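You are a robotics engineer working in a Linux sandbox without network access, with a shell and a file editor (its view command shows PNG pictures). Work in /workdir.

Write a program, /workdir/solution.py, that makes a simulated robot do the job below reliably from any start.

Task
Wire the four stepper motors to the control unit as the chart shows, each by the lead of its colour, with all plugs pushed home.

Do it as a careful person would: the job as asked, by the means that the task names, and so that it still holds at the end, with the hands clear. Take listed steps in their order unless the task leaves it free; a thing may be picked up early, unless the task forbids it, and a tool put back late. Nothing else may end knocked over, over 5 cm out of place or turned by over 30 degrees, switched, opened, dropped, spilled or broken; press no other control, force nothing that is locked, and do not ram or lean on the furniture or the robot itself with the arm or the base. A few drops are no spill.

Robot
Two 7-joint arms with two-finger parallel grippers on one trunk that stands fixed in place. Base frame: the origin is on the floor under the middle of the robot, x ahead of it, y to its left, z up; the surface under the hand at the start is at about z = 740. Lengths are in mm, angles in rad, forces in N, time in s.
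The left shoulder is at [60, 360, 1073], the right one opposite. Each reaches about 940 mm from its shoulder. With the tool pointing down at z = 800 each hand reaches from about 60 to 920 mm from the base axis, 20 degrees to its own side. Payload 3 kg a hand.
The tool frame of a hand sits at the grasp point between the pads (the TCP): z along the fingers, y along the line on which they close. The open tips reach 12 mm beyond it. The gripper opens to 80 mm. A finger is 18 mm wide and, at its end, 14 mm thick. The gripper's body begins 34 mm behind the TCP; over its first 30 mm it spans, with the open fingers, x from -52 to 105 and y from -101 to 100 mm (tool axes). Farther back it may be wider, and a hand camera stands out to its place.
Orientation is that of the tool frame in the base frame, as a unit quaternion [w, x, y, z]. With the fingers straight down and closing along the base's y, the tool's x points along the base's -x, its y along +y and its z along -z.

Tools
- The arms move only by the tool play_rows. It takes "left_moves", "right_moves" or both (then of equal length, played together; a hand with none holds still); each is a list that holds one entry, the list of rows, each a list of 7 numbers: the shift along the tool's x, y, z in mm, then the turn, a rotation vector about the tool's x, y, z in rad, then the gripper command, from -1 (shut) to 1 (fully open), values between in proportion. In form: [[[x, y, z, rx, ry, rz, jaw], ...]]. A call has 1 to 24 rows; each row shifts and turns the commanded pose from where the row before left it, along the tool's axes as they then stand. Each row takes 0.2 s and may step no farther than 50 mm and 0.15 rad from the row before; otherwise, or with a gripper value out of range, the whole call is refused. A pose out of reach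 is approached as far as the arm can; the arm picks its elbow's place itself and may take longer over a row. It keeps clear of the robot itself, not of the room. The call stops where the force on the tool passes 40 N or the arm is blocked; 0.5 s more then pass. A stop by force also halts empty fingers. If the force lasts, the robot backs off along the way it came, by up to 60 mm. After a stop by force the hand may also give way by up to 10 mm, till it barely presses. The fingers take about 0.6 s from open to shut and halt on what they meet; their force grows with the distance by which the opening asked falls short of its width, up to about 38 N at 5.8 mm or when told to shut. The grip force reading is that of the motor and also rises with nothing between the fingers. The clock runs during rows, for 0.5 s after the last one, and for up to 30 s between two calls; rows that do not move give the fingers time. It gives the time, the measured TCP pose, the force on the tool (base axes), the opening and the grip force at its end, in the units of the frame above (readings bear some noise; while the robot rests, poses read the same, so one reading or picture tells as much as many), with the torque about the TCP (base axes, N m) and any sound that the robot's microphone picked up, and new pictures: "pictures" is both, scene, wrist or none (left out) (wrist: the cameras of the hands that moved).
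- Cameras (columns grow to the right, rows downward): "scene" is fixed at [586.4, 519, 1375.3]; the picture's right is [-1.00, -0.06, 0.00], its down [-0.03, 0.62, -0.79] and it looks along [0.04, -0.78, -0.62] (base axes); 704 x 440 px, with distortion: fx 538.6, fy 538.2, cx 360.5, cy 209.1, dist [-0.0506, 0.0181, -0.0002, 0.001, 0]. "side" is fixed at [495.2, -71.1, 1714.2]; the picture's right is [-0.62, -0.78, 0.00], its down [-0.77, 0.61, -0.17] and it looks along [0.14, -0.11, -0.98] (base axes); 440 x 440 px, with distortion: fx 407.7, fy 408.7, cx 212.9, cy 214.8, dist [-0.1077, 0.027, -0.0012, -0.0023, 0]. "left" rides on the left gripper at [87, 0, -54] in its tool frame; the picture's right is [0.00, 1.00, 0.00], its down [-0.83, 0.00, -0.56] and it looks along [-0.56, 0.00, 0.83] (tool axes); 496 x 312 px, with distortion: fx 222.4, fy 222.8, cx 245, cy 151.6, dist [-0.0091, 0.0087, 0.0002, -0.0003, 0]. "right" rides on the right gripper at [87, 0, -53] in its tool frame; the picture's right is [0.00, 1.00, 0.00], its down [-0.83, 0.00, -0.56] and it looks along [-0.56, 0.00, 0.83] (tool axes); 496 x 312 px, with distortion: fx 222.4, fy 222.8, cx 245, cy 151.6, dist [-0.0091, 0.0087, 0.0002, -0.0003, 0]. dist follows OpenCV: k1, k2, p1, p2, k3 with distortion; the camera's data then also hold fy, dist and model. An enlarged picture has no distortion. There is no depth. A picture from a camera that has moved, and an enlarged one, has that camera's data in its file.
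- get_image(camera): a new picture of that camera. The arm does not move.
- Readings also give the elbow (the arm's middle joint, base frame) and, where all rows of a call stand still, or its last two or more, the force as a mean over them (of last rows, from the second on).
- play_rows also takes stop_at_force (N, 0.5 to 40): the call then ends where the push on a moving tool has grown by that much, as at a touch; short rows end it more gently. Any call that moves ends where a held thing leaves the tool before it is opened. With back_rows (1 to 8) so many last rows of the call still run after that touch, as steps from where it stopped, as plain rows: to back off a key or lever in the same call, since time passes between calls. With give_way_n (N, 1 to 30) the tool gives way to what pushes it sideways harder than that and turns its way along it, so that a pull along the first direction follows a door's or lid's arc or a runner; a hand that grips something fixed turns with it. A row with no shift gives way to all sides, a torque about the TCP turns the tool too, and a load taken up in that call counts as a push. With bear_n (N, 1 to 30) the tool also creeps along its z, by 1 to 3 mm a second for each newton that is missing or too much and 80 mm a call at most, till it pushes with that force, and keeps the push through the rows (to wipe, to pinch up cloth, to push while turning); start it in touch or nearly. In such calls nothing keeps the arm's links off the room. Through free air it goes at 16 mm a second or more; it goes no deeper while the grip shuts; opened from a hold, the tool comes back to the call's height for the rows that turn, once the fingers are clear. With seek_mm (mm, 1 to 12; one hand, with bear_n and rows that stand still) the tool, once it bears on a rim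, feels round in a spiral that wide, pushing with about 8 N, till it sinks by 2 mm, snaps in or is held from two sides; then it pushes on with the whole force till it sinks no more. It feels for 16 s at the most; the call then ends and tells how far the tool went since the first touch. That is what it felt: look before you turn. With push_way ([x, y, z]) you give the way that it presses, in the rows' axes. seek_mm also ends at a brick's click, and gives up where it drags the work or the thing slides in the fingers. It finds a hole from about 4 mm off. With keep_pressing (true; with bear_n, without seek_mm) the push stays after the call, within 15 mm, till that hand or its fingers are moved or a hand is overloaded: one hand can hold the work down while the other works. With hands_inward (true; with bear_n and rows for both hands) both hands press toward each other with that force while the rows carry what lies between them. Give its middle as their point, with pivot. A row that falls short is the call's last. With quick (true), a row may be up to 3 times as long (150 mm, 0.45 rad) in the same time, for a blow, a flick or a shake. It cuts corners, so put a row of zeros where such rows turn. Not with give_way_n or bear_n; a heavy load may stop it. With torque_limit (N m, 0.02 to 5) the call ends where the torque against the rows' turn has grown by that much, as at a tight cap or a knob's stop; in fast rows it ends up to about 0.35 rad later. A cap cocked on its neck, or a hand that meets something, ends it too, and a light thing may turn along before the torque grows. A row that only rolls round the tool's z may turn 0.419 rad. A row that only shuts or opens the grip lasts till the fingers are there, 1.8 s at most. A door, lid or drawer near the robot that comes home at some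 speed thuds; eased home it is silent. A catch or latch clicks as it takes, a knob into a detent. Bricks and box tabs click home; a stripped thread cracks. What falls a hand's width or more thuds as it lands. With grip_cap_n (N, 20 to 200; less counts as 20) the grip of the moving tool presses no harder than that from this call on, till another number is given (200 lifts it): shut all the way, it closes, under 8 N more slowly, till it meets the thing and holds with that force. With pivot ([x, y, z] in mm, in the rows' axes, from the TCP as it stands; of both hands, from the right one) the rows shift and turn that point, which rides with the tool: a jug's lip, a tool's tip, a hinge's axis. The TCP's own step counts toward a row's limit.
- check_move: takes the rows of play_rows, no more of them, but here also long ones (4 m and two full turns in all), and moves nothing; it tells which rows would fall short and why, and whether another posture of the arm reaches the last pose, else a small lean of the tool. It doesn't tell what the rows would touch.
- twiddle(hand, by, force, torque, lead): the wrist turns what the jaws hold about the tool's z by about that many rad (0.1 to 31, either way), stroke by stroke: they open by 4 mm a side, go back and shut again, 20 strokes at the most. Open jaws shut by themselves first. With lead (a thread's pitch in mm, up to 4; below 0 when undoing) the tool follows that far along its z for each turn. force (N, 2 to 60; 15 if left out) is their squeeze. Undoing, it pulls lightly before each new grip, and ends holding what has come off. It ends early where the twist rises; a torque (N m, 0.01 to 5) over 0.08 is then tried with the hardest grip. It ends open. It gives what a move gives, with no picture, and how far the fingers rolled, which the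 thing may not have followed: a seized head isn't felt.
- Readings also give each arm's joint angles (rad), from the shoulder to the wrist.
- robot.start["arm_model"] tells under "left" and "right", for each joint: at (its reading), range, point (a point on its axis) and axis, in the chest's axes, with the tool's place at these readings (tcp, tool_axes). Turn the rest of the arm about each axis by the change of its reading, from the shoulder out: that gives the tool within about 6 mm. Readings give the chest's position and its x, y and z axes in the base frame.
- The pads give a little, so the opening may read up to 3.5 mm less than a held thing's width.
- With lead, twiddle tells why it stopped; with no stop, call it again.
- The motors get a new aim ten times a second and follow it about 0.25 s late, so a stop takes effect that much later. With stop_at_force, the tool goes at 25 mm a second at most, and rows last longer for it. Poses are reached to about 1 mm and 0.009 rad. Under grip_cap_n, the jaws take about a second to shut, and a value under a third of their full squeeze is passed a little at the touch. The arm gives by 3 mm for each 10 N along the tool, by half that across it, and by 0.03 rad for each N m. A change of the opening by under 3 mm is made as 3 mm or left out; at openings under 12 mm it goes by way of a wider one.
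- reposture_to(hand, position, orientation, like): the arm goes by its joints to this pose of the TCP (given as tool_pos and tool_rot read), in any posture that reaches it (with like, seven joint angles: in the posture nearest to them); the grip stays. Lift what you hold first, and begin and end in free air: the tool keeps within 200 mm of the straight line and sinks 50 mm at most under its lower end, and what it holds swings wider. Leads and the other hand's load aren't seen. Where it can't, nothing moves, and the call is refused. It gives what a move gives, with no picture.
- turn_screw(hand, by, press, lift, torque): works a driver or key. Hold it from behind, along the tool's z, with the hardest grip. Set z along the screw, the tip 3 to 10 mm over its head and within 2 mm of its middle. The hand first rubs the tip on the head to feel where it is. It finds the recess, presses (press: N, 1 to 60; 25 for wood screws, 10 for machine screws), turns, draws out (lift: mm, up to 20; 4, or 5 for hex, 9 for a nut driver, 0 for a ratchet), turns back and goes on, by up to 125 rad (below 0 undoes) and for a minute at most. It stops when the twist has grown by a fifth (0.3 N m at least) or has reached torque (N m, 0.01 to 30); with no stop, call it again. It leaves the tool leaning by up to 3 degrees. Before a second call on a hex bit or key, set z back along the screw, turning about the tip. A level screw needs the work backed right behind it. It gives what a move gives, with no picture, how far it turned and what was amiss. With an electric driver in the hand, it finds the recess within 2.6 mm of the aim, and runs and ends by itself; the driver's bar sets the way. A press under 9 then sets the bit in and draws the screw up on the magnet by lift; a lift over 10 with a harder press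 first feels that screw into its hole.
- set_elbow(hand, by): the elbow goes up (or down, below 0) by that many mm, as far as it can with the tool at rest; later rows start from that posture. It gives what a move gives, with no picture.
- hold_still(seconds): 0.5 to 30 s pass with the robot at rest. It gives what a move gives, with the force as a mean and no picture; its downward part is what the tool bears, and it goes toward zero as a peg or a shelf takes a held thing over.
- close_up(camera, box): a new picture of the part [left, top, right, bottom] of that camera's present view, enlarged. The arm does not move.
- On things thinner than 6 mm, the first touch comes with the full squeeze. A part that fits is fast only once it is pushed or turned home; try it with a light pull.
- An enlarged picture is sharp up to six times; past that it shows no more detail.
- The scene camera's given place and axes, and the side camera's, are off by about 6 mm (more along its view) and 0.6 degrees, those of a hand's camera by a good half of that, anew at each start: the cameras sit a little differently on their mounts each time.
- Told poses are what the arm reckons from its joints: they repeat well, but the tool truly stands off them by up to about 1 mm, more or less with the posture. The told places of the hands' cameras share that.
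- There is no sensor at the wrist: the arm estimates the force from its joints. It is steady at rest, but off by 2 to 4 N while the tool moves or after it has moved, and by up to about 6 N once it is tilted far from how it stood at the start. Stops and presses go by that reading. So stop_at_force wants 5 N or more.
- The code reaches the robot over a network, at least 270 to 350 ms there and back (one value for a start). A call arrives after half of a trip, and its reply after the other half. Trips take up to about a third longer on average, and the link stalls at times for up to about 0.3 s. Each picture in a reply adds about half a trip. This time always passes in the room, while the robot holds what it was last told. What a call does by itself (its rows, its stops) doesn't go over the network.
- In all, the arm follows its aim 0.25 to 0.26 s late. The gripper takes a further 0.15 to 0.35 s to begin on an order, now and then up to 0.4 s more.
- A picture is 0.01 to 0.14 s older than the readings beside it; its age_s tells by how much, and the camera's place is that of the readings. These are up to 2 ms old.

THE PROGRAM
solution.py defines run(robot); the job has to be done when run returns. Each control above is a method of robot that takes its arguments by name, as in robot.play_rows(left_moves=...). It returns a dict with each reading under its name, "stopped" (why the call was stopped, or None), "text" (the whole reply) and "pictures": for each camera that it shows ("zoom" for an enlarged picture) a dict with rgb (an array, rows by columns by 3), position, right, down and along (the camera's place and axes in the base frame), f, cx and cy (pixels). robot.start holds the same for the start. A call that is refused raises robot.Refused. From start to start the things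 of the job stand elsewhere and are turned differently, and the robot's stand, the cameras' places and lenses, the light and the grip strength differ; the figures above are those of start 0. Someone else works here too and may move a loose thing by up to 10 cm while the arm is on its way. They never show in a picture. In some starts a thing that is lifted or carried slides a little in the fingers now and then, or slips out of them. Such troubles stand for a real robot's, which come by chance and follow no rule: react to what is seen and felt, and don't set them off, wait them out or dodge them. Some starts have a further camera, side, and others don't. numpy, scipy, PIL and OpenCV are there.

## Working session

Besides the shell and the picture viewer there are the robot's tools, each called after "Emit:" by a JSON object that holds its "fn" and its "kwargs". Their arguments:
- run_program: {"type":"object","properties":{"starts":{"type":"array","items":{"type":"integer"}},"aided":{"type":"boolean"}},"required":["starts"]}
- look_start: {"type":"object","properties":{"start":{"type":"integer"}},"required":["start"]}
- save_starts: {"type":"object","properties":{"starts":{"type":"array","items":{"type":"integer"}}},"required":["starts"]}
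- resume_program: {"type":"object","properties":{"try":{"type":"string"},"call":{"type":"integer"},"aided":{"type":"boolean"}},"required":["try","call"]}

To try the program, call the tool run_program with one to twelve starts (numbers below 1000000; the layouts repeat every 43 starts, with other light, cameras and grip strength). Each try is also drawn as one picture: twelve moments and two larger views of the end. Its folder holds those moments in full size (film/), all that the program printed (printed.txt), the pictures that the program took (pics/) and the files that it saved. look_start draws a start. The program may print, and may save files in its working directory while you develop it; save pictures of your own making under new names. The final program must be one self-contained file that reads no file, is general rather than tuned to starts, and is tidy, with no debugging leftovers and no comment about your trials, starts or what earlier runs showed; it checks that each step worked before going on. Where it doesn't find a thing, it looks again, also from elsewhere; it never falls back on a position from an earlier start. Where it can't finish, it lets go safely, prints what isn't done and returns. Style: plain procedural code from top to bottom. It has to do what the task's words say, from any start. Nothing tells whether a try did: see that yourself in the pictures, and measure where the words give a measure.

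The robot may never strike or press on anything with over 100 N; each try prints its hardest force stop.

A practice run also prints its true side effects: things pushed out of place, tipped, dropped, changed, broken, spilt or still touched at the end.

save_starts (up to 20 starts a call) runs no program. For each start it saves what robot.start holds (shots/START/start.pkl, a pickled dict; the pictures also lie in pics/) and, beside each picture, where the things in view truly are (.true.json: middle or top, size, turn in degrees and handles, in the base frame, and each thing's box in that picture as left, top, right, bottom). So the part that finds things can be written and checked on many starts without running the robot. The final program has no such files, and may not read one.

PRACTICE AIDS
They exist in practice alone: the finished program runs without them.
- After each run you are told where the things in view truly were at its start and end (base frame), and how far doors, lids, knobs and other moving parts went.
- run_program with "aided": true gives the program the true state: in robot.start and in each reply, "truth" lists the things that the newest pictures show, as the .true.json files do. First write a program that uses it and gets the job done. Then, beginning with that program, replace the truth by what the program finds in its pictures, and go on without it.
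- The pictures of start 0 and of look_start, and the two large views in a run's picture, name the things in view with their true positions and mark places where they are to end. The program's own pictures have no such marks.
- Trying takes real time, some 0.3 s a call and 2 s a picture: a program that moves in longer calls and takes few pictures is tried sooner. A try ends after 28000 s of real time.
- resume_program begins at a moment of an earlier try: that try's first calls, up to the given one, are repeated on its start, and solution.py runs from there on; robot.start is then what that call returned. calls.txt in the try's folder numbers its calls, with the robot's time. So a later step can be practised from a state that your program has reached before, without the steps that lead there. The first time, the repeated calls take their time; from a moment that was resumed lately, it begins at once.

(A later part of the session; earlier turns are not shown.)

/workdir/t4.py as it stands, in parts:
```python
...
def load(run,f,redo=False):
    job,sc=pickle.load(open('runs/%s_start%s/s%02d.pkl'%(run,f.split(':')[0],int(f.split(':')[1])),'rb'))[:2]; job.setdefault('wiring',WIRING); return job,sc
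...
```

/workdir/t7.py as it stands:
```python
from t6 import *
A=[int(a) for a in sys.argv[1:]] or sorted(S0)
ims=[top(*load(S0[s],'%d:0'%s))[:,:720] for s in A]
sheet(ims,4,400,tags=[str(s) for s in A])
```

```bash
cd /workdir && cat t5.py t4.py lg.py dev.py; ls runs
```

```text
# t5.py RUN start:step... : replan offline with the present code (rereads the scene), draws the plan
from t4 import *
import os,dev
V='-v' in sys.argv
if not V: dev.log=lambda *a:None
ims=[];tags=[]
for f in [a for a in sys.argv[1:] if a[0]!='-']:
    if '/' not in f: run=f; continue
    run,f=f.split('/'); cache='tmp/c_%s_%s.pkl'%(run,f)
    if os.path.exists(cache) and '-r' not in sys.argv: job,sc,im=pickle.load(open(cache,'rb'))
    else:
        job,sc=load(run,f); job.setdefault('tried',[]); sc=read_scene(job,sc['views']); im=top(job,sc); del sc['views']; pickle.dump((job,sc,im),open(cache,'wb'))
    t=time.time(); st=choose_step(job,sc); d=st and '%s %s %s %.0f'%('drag' if 'path' in st else 'plug',st['socket'],st['hand'][0],st['cost'])
    print(run,f,'%.0fs'%(time.time()-t),d,st and st.get('log',''),sc['covered'] or '')
    px=lambda z:np.int32(np.stack([380-z.imag,20-z.real],-1))
    if st and 'path' in st:
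        cv2.polylines(im,[px(st['shape'])],False,(255,255,255),1); cv2.polylines(im,[px(st['shape'][:2])],False,(255,255,255),5)
        cv2.polylines(im,[px(flat(job,np.array([p[0] for p in st['path']])))],False,(255,0,255),2)
    if st: cv2.polylines(im,[px(flat(job,to_base(st['tool'],[[0,-22,0],[0,22,0]])))],False,(0,255,255),2)
    ims.append(im); tags.append('%s %s'%(f,d))
sheet(ims,2 if len(ims)<5 else 3,780 if len(ims)<5 else 540,tags=tags)
from dev import *
import sys,warnings; warnings.simplefilter('ignore')
WIRING={'red':('X','M1'),'green':('Y','M2'),'blue':('Z','M3'),'yellow':('E','M4')}
def ortho(job,views,z=3):
    g=to_base(job['rig'],lattice(np.arange(20,-270,-1.),np.arange(380,-400,-1.),(z,))).reshape(290,780,3)
    S=[]
    for v in views:
        p=project(v,g); im=cv2.remap(balanced(v),np.float32(p[...,0]),np.float32(p[...,1]),cv2.INTER_LINEAR); im[~visible(v,p)]=np.nan; S.append(im)
    return np.uint8(np.clip(np.nan_to_num(np.nanmedian(S,axis=0))*75,0,255))
COL=dict(red=(255,120,120),green=(120,255,120),blue=(140,170,255),yellow=(255,255,120))
def top(job,sc):
    im=ortho(job,sc['views']); px=lambda P:np.int32(np.stack([380-to_local(job['rig'],P)[...,1],20-to_local(job['rig'],P)[...,0]],-1))
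    for c in LEADS:
        if len(sc['cables'][c]): cv2.polylines(im,[px(sc['cables'][c])],False,COL[c],1)
    for e in sc['ends']:
        cv2.polylines(im,[px(to_base(e['plug'],[[10,0,0],[0,8,0],[-26,8,0],[-26,-8,0],[0,-8,0]]))],True,(255,255,255) if e['seen'] else (255,0,255),1)
    for t in sc['things']: cv2.circle(im,px(t).tolist(),4,(255,0,255),1)
    for s in job['plugged']: cv2.circle(im,px(socket_pose(job,s)[0]).tolist(),6,(255,255,255),-1)
    return im
def load(run,f,redo=False):
    job,sc=pickle.load(open('runs/%s_start%s/s%02d.pkl'%(run,f.split(':')[0],int(f.split(':')[1])),'rb'))[:2]; job.setdefault('wiring',WIRING); return job,sc
if __name__=='__main__':
  ims=[]; redo='-r' in sys.argv; A=[a for a in sys.argv[2:] if a[0]!='-']
  for f in A:
    job,sc=load(sys.argv[1],f); t=time.time()
    if redo: sc=read_scene(job,sc['views']); print(f,round(time.time()-t,1))
    ims.append(top(job,sc))
  sheet(ims,2 if len(A)<9 else 3,780 if len(A)<9 else 560,tags=A)
import sys,re
# compact log: lg.py RUN start [start...]  (-v: keep planner lines)
run=sys.argv[1]; V='-v' in sys.argv
for s in [a for a in sys.argv[2:] if a[0]!='-']:
    st,_,rng=s.partition(':'); print('####',st); n=0; out=[]
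    lo,hi=map(int,rng.split('-')) if rng else (0,99)
    for l in open('runs/%s_start%s/log.txt'%(run,st)):
        l=l.rstrip()
        if l.startswith('=='): n=int(l.split()[1]); out.append([n,'']); continue
        if not out: continue
        t=l.split()
        if not t: continue
        f=lambda x:[float(v) for v in re.findall(r'-?\d+\.?\d*',x)]
        if l.startswith('   '):
            if V: out[-1][1]+='\n     '+l.strip()
            continue
        if t[0]=='DO': out[-1][1]+=('\n   ' if V else '')+' '.join(t[1:]); continue
        if t[0] in('see','held','socket','elbow','elbow->','chest','stopped'):
            if t[0]=='elbow->' and abs(int(t[1]))>30: out[-1][1]+=' ELBOW '+t[1]
            if t[0]=='see' and abs(f(l)[-1])>25: out[-1][1]+=' SIDE'+l[l.index('('):]
            if t[0]=='held' and f(l)[-2]<.6: out[-1][1]+=' HELD?'+l[6:]
            continue
        if t[0]=='down' and abs(f(l)[2])<1.6: continue
        if t[0]=='shut' and 14.8<float(t[1])<15.4: continue
        if t[0]=='enter' and 'True' in l: continue
        if t[0]=='push' and t[1:4]==['4.0','True','True']: continue
        if t[0]=='seated': out[-1][1]+=' seated %.1f'%f(l)[0]; continue
        if t[0]=='seek': out[-1][1]+=' seek'; continue
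        if t[0]=='STOP': l=l[:230] if V else re.sub(r'stopped in row \d+|the commanded pose.*','',l[:130])
        if t[0]=='down': l=l[:l.index(']')+1]
        out[-1][1]+=' | '+re.sub(r' +',' ',l.strip())
    for n,l in out:
        if lo<=n<=hi and l: print(n,l)
import glob,pickle,json,numpy as np,cv2,time
exec(''.join(open(f).read() for f in sorted(glob.glob('src/[1-8]*.py'))))
from lib import quatR
from show import sheet
from geo import loadpic
def start_views(i,cal=True):
    d=pickle.load(open(f'shots/{i}/start.pkl','rb')); V=[]
    for h in HANDS:
        v=dict(d['pictures'][h]); v['tool']=(np.array(d[h+'_tool_pos']),quatR(d[h+'_tool_rot'])); v['grey']=table_grey(v)
        e=camera_error(v,d[h+'_grip_width']); v['err']=e
        if e is not None: v['position']=v['position']+v['tool'][1]@e
        V.append(v)
    return V
def draw(view,pose,shapes,im=None,col=(255,0,255)):
    im=view['rgb'].copy() if im is None else im
    for s in shapes: cv2.polylines(im,[(outline(view,pose,s,5)[2]*16).astype(np.int32)],True,col,1,cv2.LINE_AA,4)
    return im
003_start0
004_start0
005_start0
006_start0
006_start14
006_start18
006_start28
007_start1
008_start1
008_start10
008_start13
008_start2
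008_start20
008_start8
009_start1
009_start10
009_start13
009_start2
009_start20
009_start8
010_start0
011_start1
011_start10
011_start13
011_start2
011_start20
011_start8
012_start0
012_start11
012_start12
012_start13
012_start14
012_start15
012_start3
012_start4
012_start5
012_start6
012_start7
012_start9
013_start16
013_start17
013_start18
013_start19
013_start21
013_start22
013_start23
013_start24
013_start25
013_start26
013_start27
013_start28
014_start13
014_start28
014_start4
```

View /workdir/start0/pics/000_scene.png

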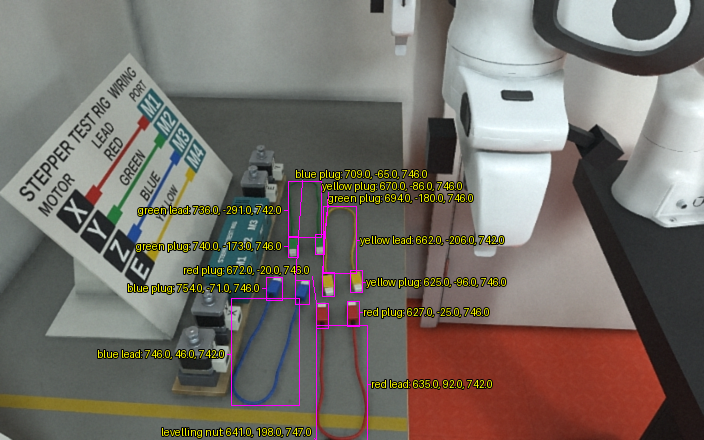

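```bash
cd /workdir && OMP_NUM_THREADS=1 python3 t5.py 012/12:1 012/12:2 012/12:3 013/22:2 012/14:2 013/26:4 012/9:6 012/4:3 013/19:7; cat show.py | head -20
```

```text
012 12:1 0s plug E r 11  
012 12:2 2s plug M2 r 19  
012 12:3 0s plug Y r 3  
013 22:2 0s plug E r 10  
012 14:2 3s plug M3 l 18  
013 26:4 2s drag M3 l 32 (10, 180, 130, -35, '(-111 100 6|-59 0 0)') 
012 9:6 2s drag Z l 40 (15, 180, 130, -35, '(-54 91 6|-73 0 0)') 
012 4:3 1s drag Y r 16 (9, 210, 50, 0, '(-2 -52 6|13 0 0)') 
013 19:7 1s drag M1 r 93 (6, 239, 50, -35, '(-173 -12 6|-74 0 0)') 
import pickle,numpy as np,cv2,sys
def sheet(ims,cols,w,out='tmp/a.png',tags=None):
    h=max(int(round(w*i.shape[0]/i.shape[1])) for i in ims); T=[]
    for k,i in enumerate(ims):
        t=np.zeros((h,w,3),np.uint8); a=cv2.resize(i[:,:,::-1],(w,int(round(w*i.shape[0]/i.shape[1]))),interpolation=cv2.INTER_AREA if w<i.shape[1] else cv2.INTER_CUBIC); t[:a.shape[0]]=a
        if tags: cv2.putText(t,str(tags[k]),(3,14),0,0.5,(0,255,255),1)
        T.append(t)
    while len(T)%cols: T.append(T[0]*0)
    cv2.imwrite(out,np.vstack([np.hstack(T[j:j+cols]) for j in range(0,len(T),cols)]))
if __name__=='__main__':
    o=pickle.load(open(sys.argv[1],'rb')); idx=eval(sys.argv[2]) if len(sys.argv)>2 else range(len(o))
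    sheet([o[i][2]['rgb'] for i in idx],int(sys.argv[3]) if len(sys.argv)>3 else 3,int(sys.argv[4]) if len(sys.argv)>4 else 500,tags=[f'{i} {o[i][0]}' for i in idx])
```

View /workdir/tmp/a.png

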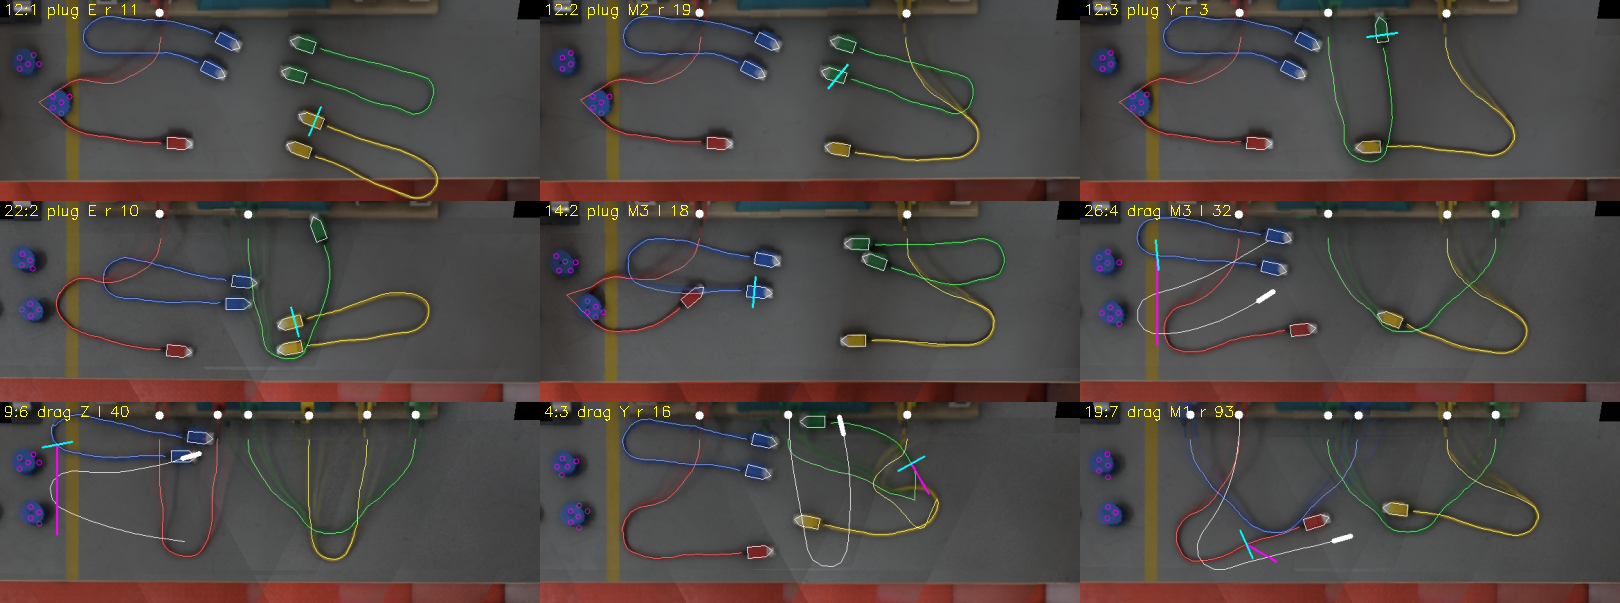

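```bash
cd /workdir && ls runs/012_start12 | tr '\n' ' '; ls runs/013_start22 | tr '\n' ' '; python3 lg.py 012 12 9; python3 lg.py 013 22 26; OMP_NUM_THREADS=1 python3 t4.py 012 12:0 12:7 12:8 12:9 14:0 14:1 9:0 9:5
```

```text
calls.txt film film.png log.txt pics printed.txt s00.pkl s01.pkl s02.pkl s03.pkl s04.pkl s05.pkl s06.pkl s07.pkl s08.pkl s09.pkl s10.pkl s11.pkl s12.pkl s13.pkl solution.py calls.txt film film.png log.txt pics printed.txt s00.pkl s01.pkl s02.pkl s03.pkl s04.pkl s05.pkl s06.pkl s07.pkl s08.pkl s09.pkl s10.pkl s11.pkl solution.py #### 12
0 plug red X left 10.2 ELBOW 67 | grasp 0.4 (-131 152 13|-92 -11 -0) seated 1.3
1 plug yellow E right 10.6 ELBOW -39 | grasp 0.0 (-153 -74 13|68 -11 0) | STOP 109.7 (right hand): the force on the tool passed its limit at 42 N (the readings are from after the stop); | push 4.0 False False [-8.2 1.3 -1.2] [-3.5 -0.5 -0.4] seated 2.3
2 plug green M2 right 19.2 | grasp 2.9 (-88 -49 13|51 -12 0) | STOP 173.8 (right hand): the force on the tool passed its limit at 44 N (the readings are from after the stop); | push 4.0 False False [-9.5 1.9 -1.2] [-4. -1.8 0.6] | STOP 185.5 (right hand): the force on the tool passed its limit at 47 N (the readings are from after the stop); | push 4.0 False False [-9.2 1.5 -1.9] [-3.5 -1.5 2.2] seated 0.5
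3 plug green Y right 2.6 | grasp 4.9 (-28 -55 15|10 -18 -4) seated 0.3
4 plug blue M3 left 26.6 ELBOW 31 | grasp 11.7 (-79 81 18|-130 -5 12) | push 4.0 True False [-8.5 0.9 -0.4] [ 0.6 -2.5 -0.2] | push 7.0 True False [-8.2 1.4 0.6] [ 0.2 -3.9 0.7] | push 10.0 True False [-8.2 1.4 0.7] [-0.2 -4.2 0.9] | push 4.0 True False [-10.1 3. 0.2] [ 1.8 -3.7 -0.9] | push 7.0 True False [-8.9 4.3 0.4] [ 2.8 -2.7 -1.8] | push 10.0 True False [-8.9 4.3 0.5] [ 2.6 -2.8 -2. ] | push 4.0 True False [-9.7 1.4 0.6] [ 3. -2.5 -1.3] | push 7.0 True False [-8.9 1.9 0.8] [ 1.9 -2.7 -1. ] | push 10.0 True False [-8.6 3.4 0.8] [ 0.4 -1.2 -0.8]
5 plug blue M3 right 26.9 | grasp 11.2 (-100 -29 16|-7 0 0) | enter [-14.1 -0.5 0.2] False -8.3 [-0.3 -0.4 -0.4] seated 0.3
6 drag blue Z left 12.7 ELBOW 62 | pinch 2.5 | dragged 2.5 [ 2.1 -1.8 -0.9] None
7 plug blue Z left 1.5 | grasp 2.5 (-81 108 15|43 -11 -4) seated 1.0
8 plug red M1 left 45.5 ELBOW 56 | grasp 0.6 (-185 129 13|-92 -11 -0) seated -0.3
9 drag yellow M4 right 54.2 | pinch 2.5 | dragged 2.5 [ 0.1 -0.5 0.5] None
10 plug yellow M4 right 51.9 ELBOW -42 | grasp 6.0 (-136 -82 13|84 -11 0) | STOP 629.4 (right hand): the held thing left the tool; HELD? [-14.3   0.2  10.3] [-0.2 10.2 -0.2] 0.01 0.06
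11 drag yellow M4 left 53.4 | pinch 2.5 | dragged 2.5 [ 1.9 -2.5 -0.2] None
12 plug yellow M4 right 46.7 | grasp 1.9 (-107 -80 13|41 -12 0) seated 0.7
#### 9
0 plug red X left 10.0 ELBOW 36 | grasp 0.5 (-151 90 12|-116 -12 -0) ELBOW -36 | enter [-13.7 0.3 0.2] False -7.6 [1.1 1. 2.6] | push 4.0 True False [-2.5 0. 0. ] [-19.5 4.2 5.4] | push 7.0 True True [ 0.6 -0.2 -0.2] [-20.5 3.7 5.8] seated -1.0
1 plug yellow E right 10.3 ELBOW -59 | grasp 0.2 (-109 8 12|94 -11 0) seated 0.7
2 plug green M2 right 16.4 | grasp 1.0 (-99 -112 12|104 -11 0) seated 0.4
3 plug green Y right 3.1 | grasp 4.5 (-33 -74 13|-6 -24 0) seated 0.5
4 plug yellow M4 right 45.1 ELBOW -47 | grasp 0.2 (-150 -1 12|78 -11 0) seated 0.0
5 plug red M1 left 45.3 ELBOW 32 | grasp 0.4 (-195 106 12|-96 -12 -0) seated -0.2
6 drag blue M3 left 53.6 | down [1.5 0.1 4.6] | pinch 0.0
7 drag blue M3 left 54.8 | pinch 2.7 | dragged 2.7 [0.2 0.2 0. ] None
8 plug blue Z left 17.9 | grasp 2.5 (-69 210 13|-61 -17 -0) | enter [-14. -0.2 -0.6] False -9.2 [0.9 1.1 0.2] seek seated 0.3
9 drag blue M3 right 13.8 | pinch 2.2 | dragged 2.2 [-0.7 -1.6 0.5] None
10 plug blue M3 left 3.8 | grasp 3.8 (-157 162 12|-80 -11 -0) seated -0.9
#### 22
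0 plug red X left 14.8 ELBOW 50 | grasp 5.9 (-152 128 16|-100 -11 8) | shut 15.4 41.2 seated 1.6
1 plug green M2 right 19.9 ELBOW -45 | grasp 7.0 (-84 -130 16|120 -5 -8) seated 0.6
2 plug green Y right 4.8 | grasp 4.9 (-27 -82 14|9 -24 -0) | shut 15.4 40.6 seated -0.3
3 plug blue M3 left 31.5 | grasp 28.9 (-125 41 13|-93 -11 -0) | down [ 1. 0. 12.4] | shut 22.1 0.2
4 drag blue M3 right 32.1 | pinch 2.2 | dragged 2.2 [-0.1 1.5 -0.1] None
5 plug blue Z left 17.1 | grasp 8.0 (-94 31 17|-77 -11 8) ELBOW -44 seated 1.3
6 plug blue M3 left 1.8 | grasp 2.3 (-138 42 13|-77 -12 -0) seated -0.2
7 drag yellow E right 35.9 ELBOW -52 | down [ 0.4 -0.6 4.4] | pinch 2.2 | STOP 413.7 (right hand): the held thing left the tool; | dragged 0.0 [ 0.2 0.3 -0.5] stopped in row 13 (right hand): the held thing left the tool; the commanded pose is now the measured one
8 plug yellow E right 12.5 | grasp 2.8 (-65 -93 13|34 -11 -0) | enter [-13.4 -0.1 -0.2] False -9.4 [-0.3 -0.4 1. ] seek seated 0.2
9 plug red M1 left 45.1 | grasp 0.3 (-224 97 13|-110 -11 -0) | enter [-13.8 -0.2 -0.2] False -9.1 [ 0.7 0.5 -0.2] seek seated 0.4
10 plug yellow M4 right 53.6 ELBOW -35 | grasp 11.4 (-186 -81 13|97 -11 0) | down [0.6 0.7 3. ] seated -0.3
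#### 26
0 plug red X left 10.1 ELBOW 40 | grasp 0.6 (-118 63 13|-93 -12 -0) seated 1.0
1 plug yellow E right 10.1 ELBOW -54 | grasp 0.5 (-137 -96 13|105 -11 0) seated 0.9
2 plug green M2 right 25.5 | grasp 10.1 (-76 -44 18|75 -5 -12) seated -0.0
3 plug green Y right 5.6 | grasp 6.1 (-28 -35 14|6 -25 0) seated 0.0
4 plug red M1 left 45.9 | grasp 1.2 (-164 65 13|-84 -12 -0) | enter [-13.2 0.3 -0.5] False -9.4 [-0.2 0.3 1.5] seek seated -0.4
5 plug blue M3 left 27.8 ELBOW -41 ELBOW -42
6 plug blue M3 left 36.1 ELBOW -42
7 drag blue M3 left 44.5 | pinch 2.4 | dragged 2.4 [ 1.1 -0.4 1.1] None
8 plug blue Z left 12.1 | grasp 0.4 (-50 236 13|-60 -12 0) seated 0.6
9 plug blue M3 right 2.9 | grasp 2.2 (-103 187 13|-48 -11 0) seated -0.2
10 drag yellow M4 right 54.2 ELBOW -49 | pinch 2.7 | dragged 2.7 [ 0.1 0.9 -0.4] None
11 plug yellow M4 right 48.7 ELBOW -55 | grasp 3.2 (-134 -83 13|82 -11 0) | enter [-13.3 -0. -0.6] False -9.2 [-1.7 -0.2 2.3] seek seated -0.2
```

View /workdir/tmp/a.png

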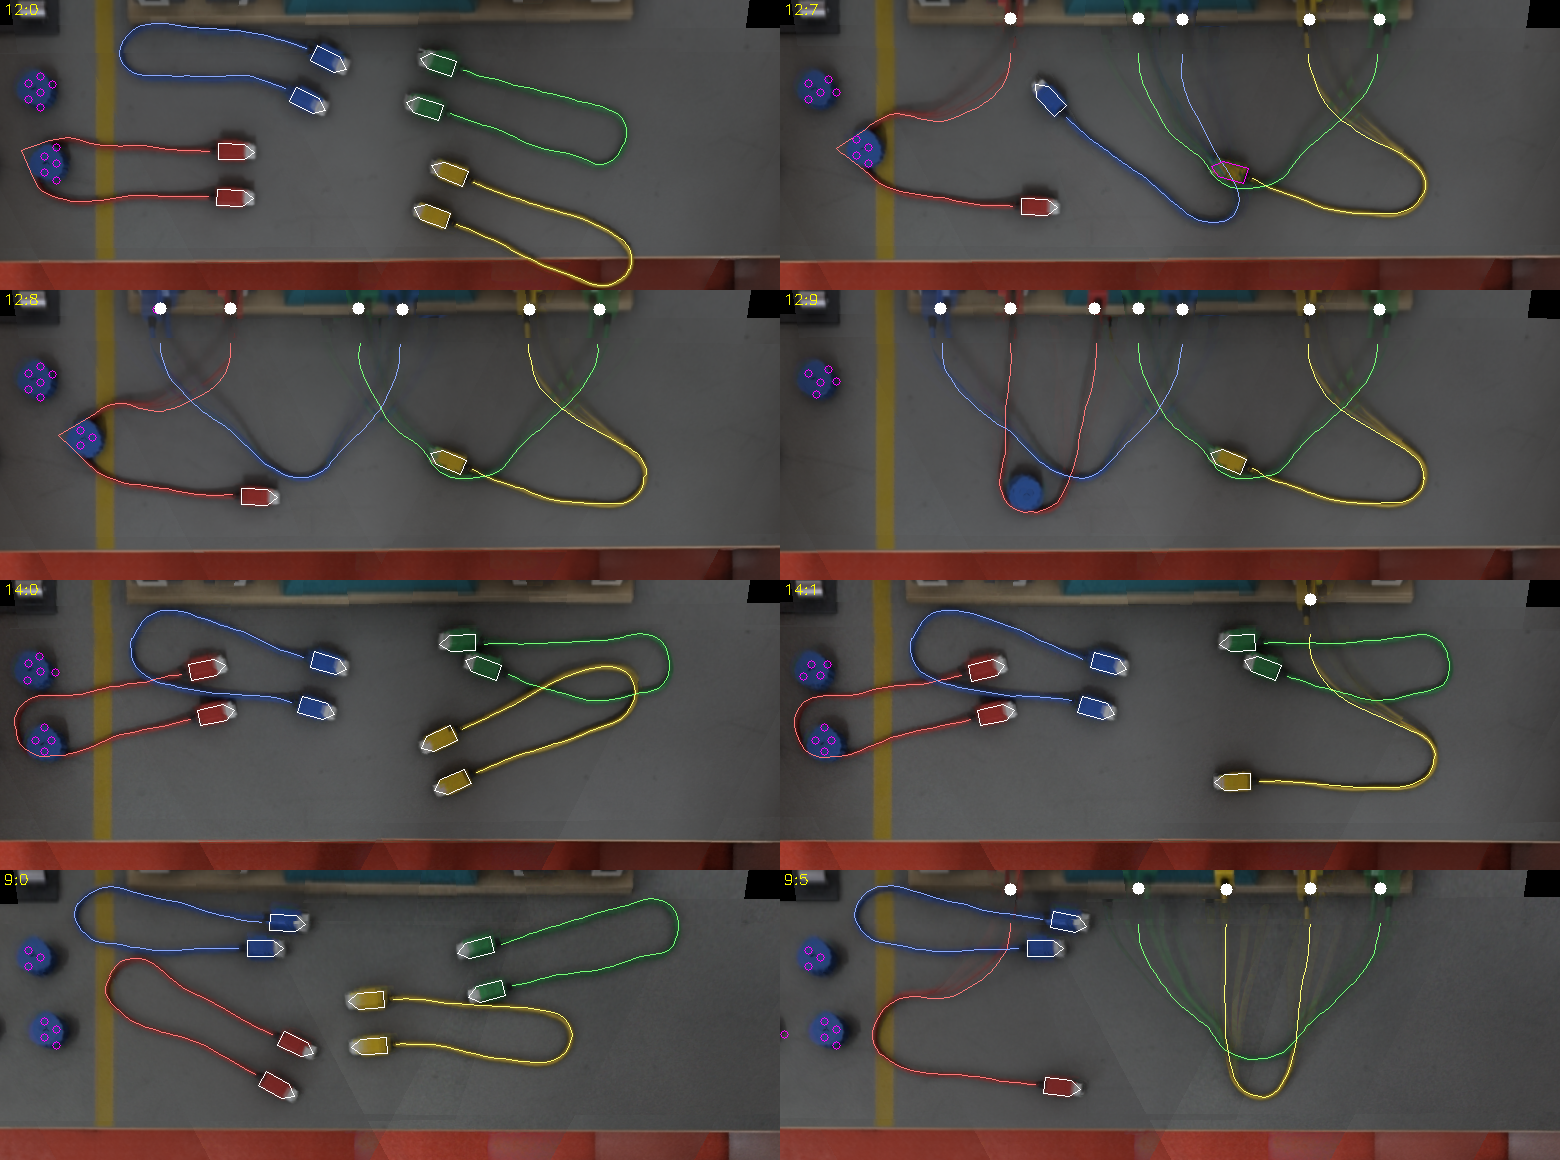

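```bash
cd /workdir && cat runs/012_start12/printed.txt | tail -20; python3 - <<'E'
import json,glob
for i in range(32):
    d=json.load(open(glob.glob(f'shots/{i}/pics/*scene.true.json')[0]))
    th=d if isinstance(d,list) else d.get('things',d)
    if i==0: print([t['name'] for t in th]); print([t for t in th if 'nut' in t['name']][:1])
    print(i,[[round(x) for x in (t.get('middle') or t.get('top'))] for t in th if 'nut' in t['name']],end=' ; ')
E
```

```text
13 X E M2 Y M3 Z M1 M4
['red lead', 'red plug', 'red plug', 'green lead', 'green plug', 'green plug', 'blue lead', 'blue plug', 'blue plug', 'yellow lead', 'yellow plug', 'yellow plug', 'levelling nut', 'levelling nut', 'levelling nut', 'levelling nut']
[{'name': 'levelling nut', 'centre': [641.0, 198.0, 747.0], 'size': [34.0, 34.0, 14.0], 'yaw': 0.0, 'tilt': 0, 'foot_top_z': [740.0, 754.0], 'box': [318, 440, 340, 446]}]Traceback (most recent call last):
  File "<stdin>", line 6, in <module>
TypeError: 'NoneType' object is not iterable
```

```bash
cd /workdir && python3 - <<'E'
import json,glob
for i in range(32):
    S=set()
    for f in glob.glob(f'shots/{i}/pics/*.true.json'):
        d=json.load(open(f)); th=d if isinstance(d,list) else d.get('things',d)
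        S|={tuple(int(x) for x in t['centre'][:2]) for t in th if 'nut' in t['name']}
    print(i,sorted(S),end=' ; ')
print({t['name'] for t in th})
E
OMP_NUM_THREADS=1 python3 t7.py
```

```text
0 [(641, 198), (641, 273), (713, 210), (713, 285)] ; 1 [(641, 298), (641, 373), (713, 310), (713, 385)] ; 2 [(641, 298), (641, 373), (713, 310), (713, 385)] ; 3 [(641, 298), (641, 373), (713, 310), (713, 385)] ; 4 [(641, 298), (641, 373), (713, 310)] ; 5 [(641, 248), (641, 323), (713, 260), (713, 335)] ; 6 [(641, 298), (641, 373), (713, 310)] ; 7 [(641, 298), (641, 373), (713, 310)] ; 8 [(641, 298), (641, 373), (713, 310)] ; 9 [(641, 298), (641, 373), (713, 310), (713, 385)] ; 10 [(641, 248), (641, 323), (713, 260), (713, 335)] ; 11 [] ; 12 [(641, 298), (641, 373), (713, 310), (713, 385)] ; 13 [(641, 298), (641, 373), (713, 310), (713, 385)] ; 14 [(641, 298), (641, 373), (713, 310), (713, 385)] ; 15 [(641, 298), (641, 373), (713, 310), (713, 385)] ; 16 [(641, 248), (641, 323), (713, 260)] ; 17 [(641, 248), (641, 323), (713, 260), (713, 335)] ; 18 [(641, 298), (641, 373), (713, 310)] ; 19 [(641, 298), (641, 373), (713, 310), (713, 385)] ; 20 [(641, 298), (641, 373), (713, 310)] ; 21 [(641, 298), (641, 373), (713, 310)] ; 22 [(641, 298), (641, 373), (713, 310), (713, 385)] ; 23 [(641, 298), (641, 373), (713, 310), (713, 385)] ; 24 [(641, 298), (641, 373), (713, 310)] ; 25 [(641, 248), (641, 323), (713, 260), (713, 335)] ; 26 [(641, 248), (641, 323), (713, 260), (713, 335)] ; 27 [(641, 298), (641, 373), (713, 310)] ; 28 [(641, 298), (641, 373), (713, 310)] ; 29 [(641, 373), (642, 303), (713, 310), (713, 385)] ; 30 [(641, 298), (641, 373), (713, 310), (713, 385)] ; 31 [(641, 298), (641, 373), (713, 310), (713, 385)] ; {'yellow lead', 'yellow plug', 'blue lead', 'green plug', 'green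 lead', 'levelling nut', 'red plug', 'red lead', 'blue plug'}
```

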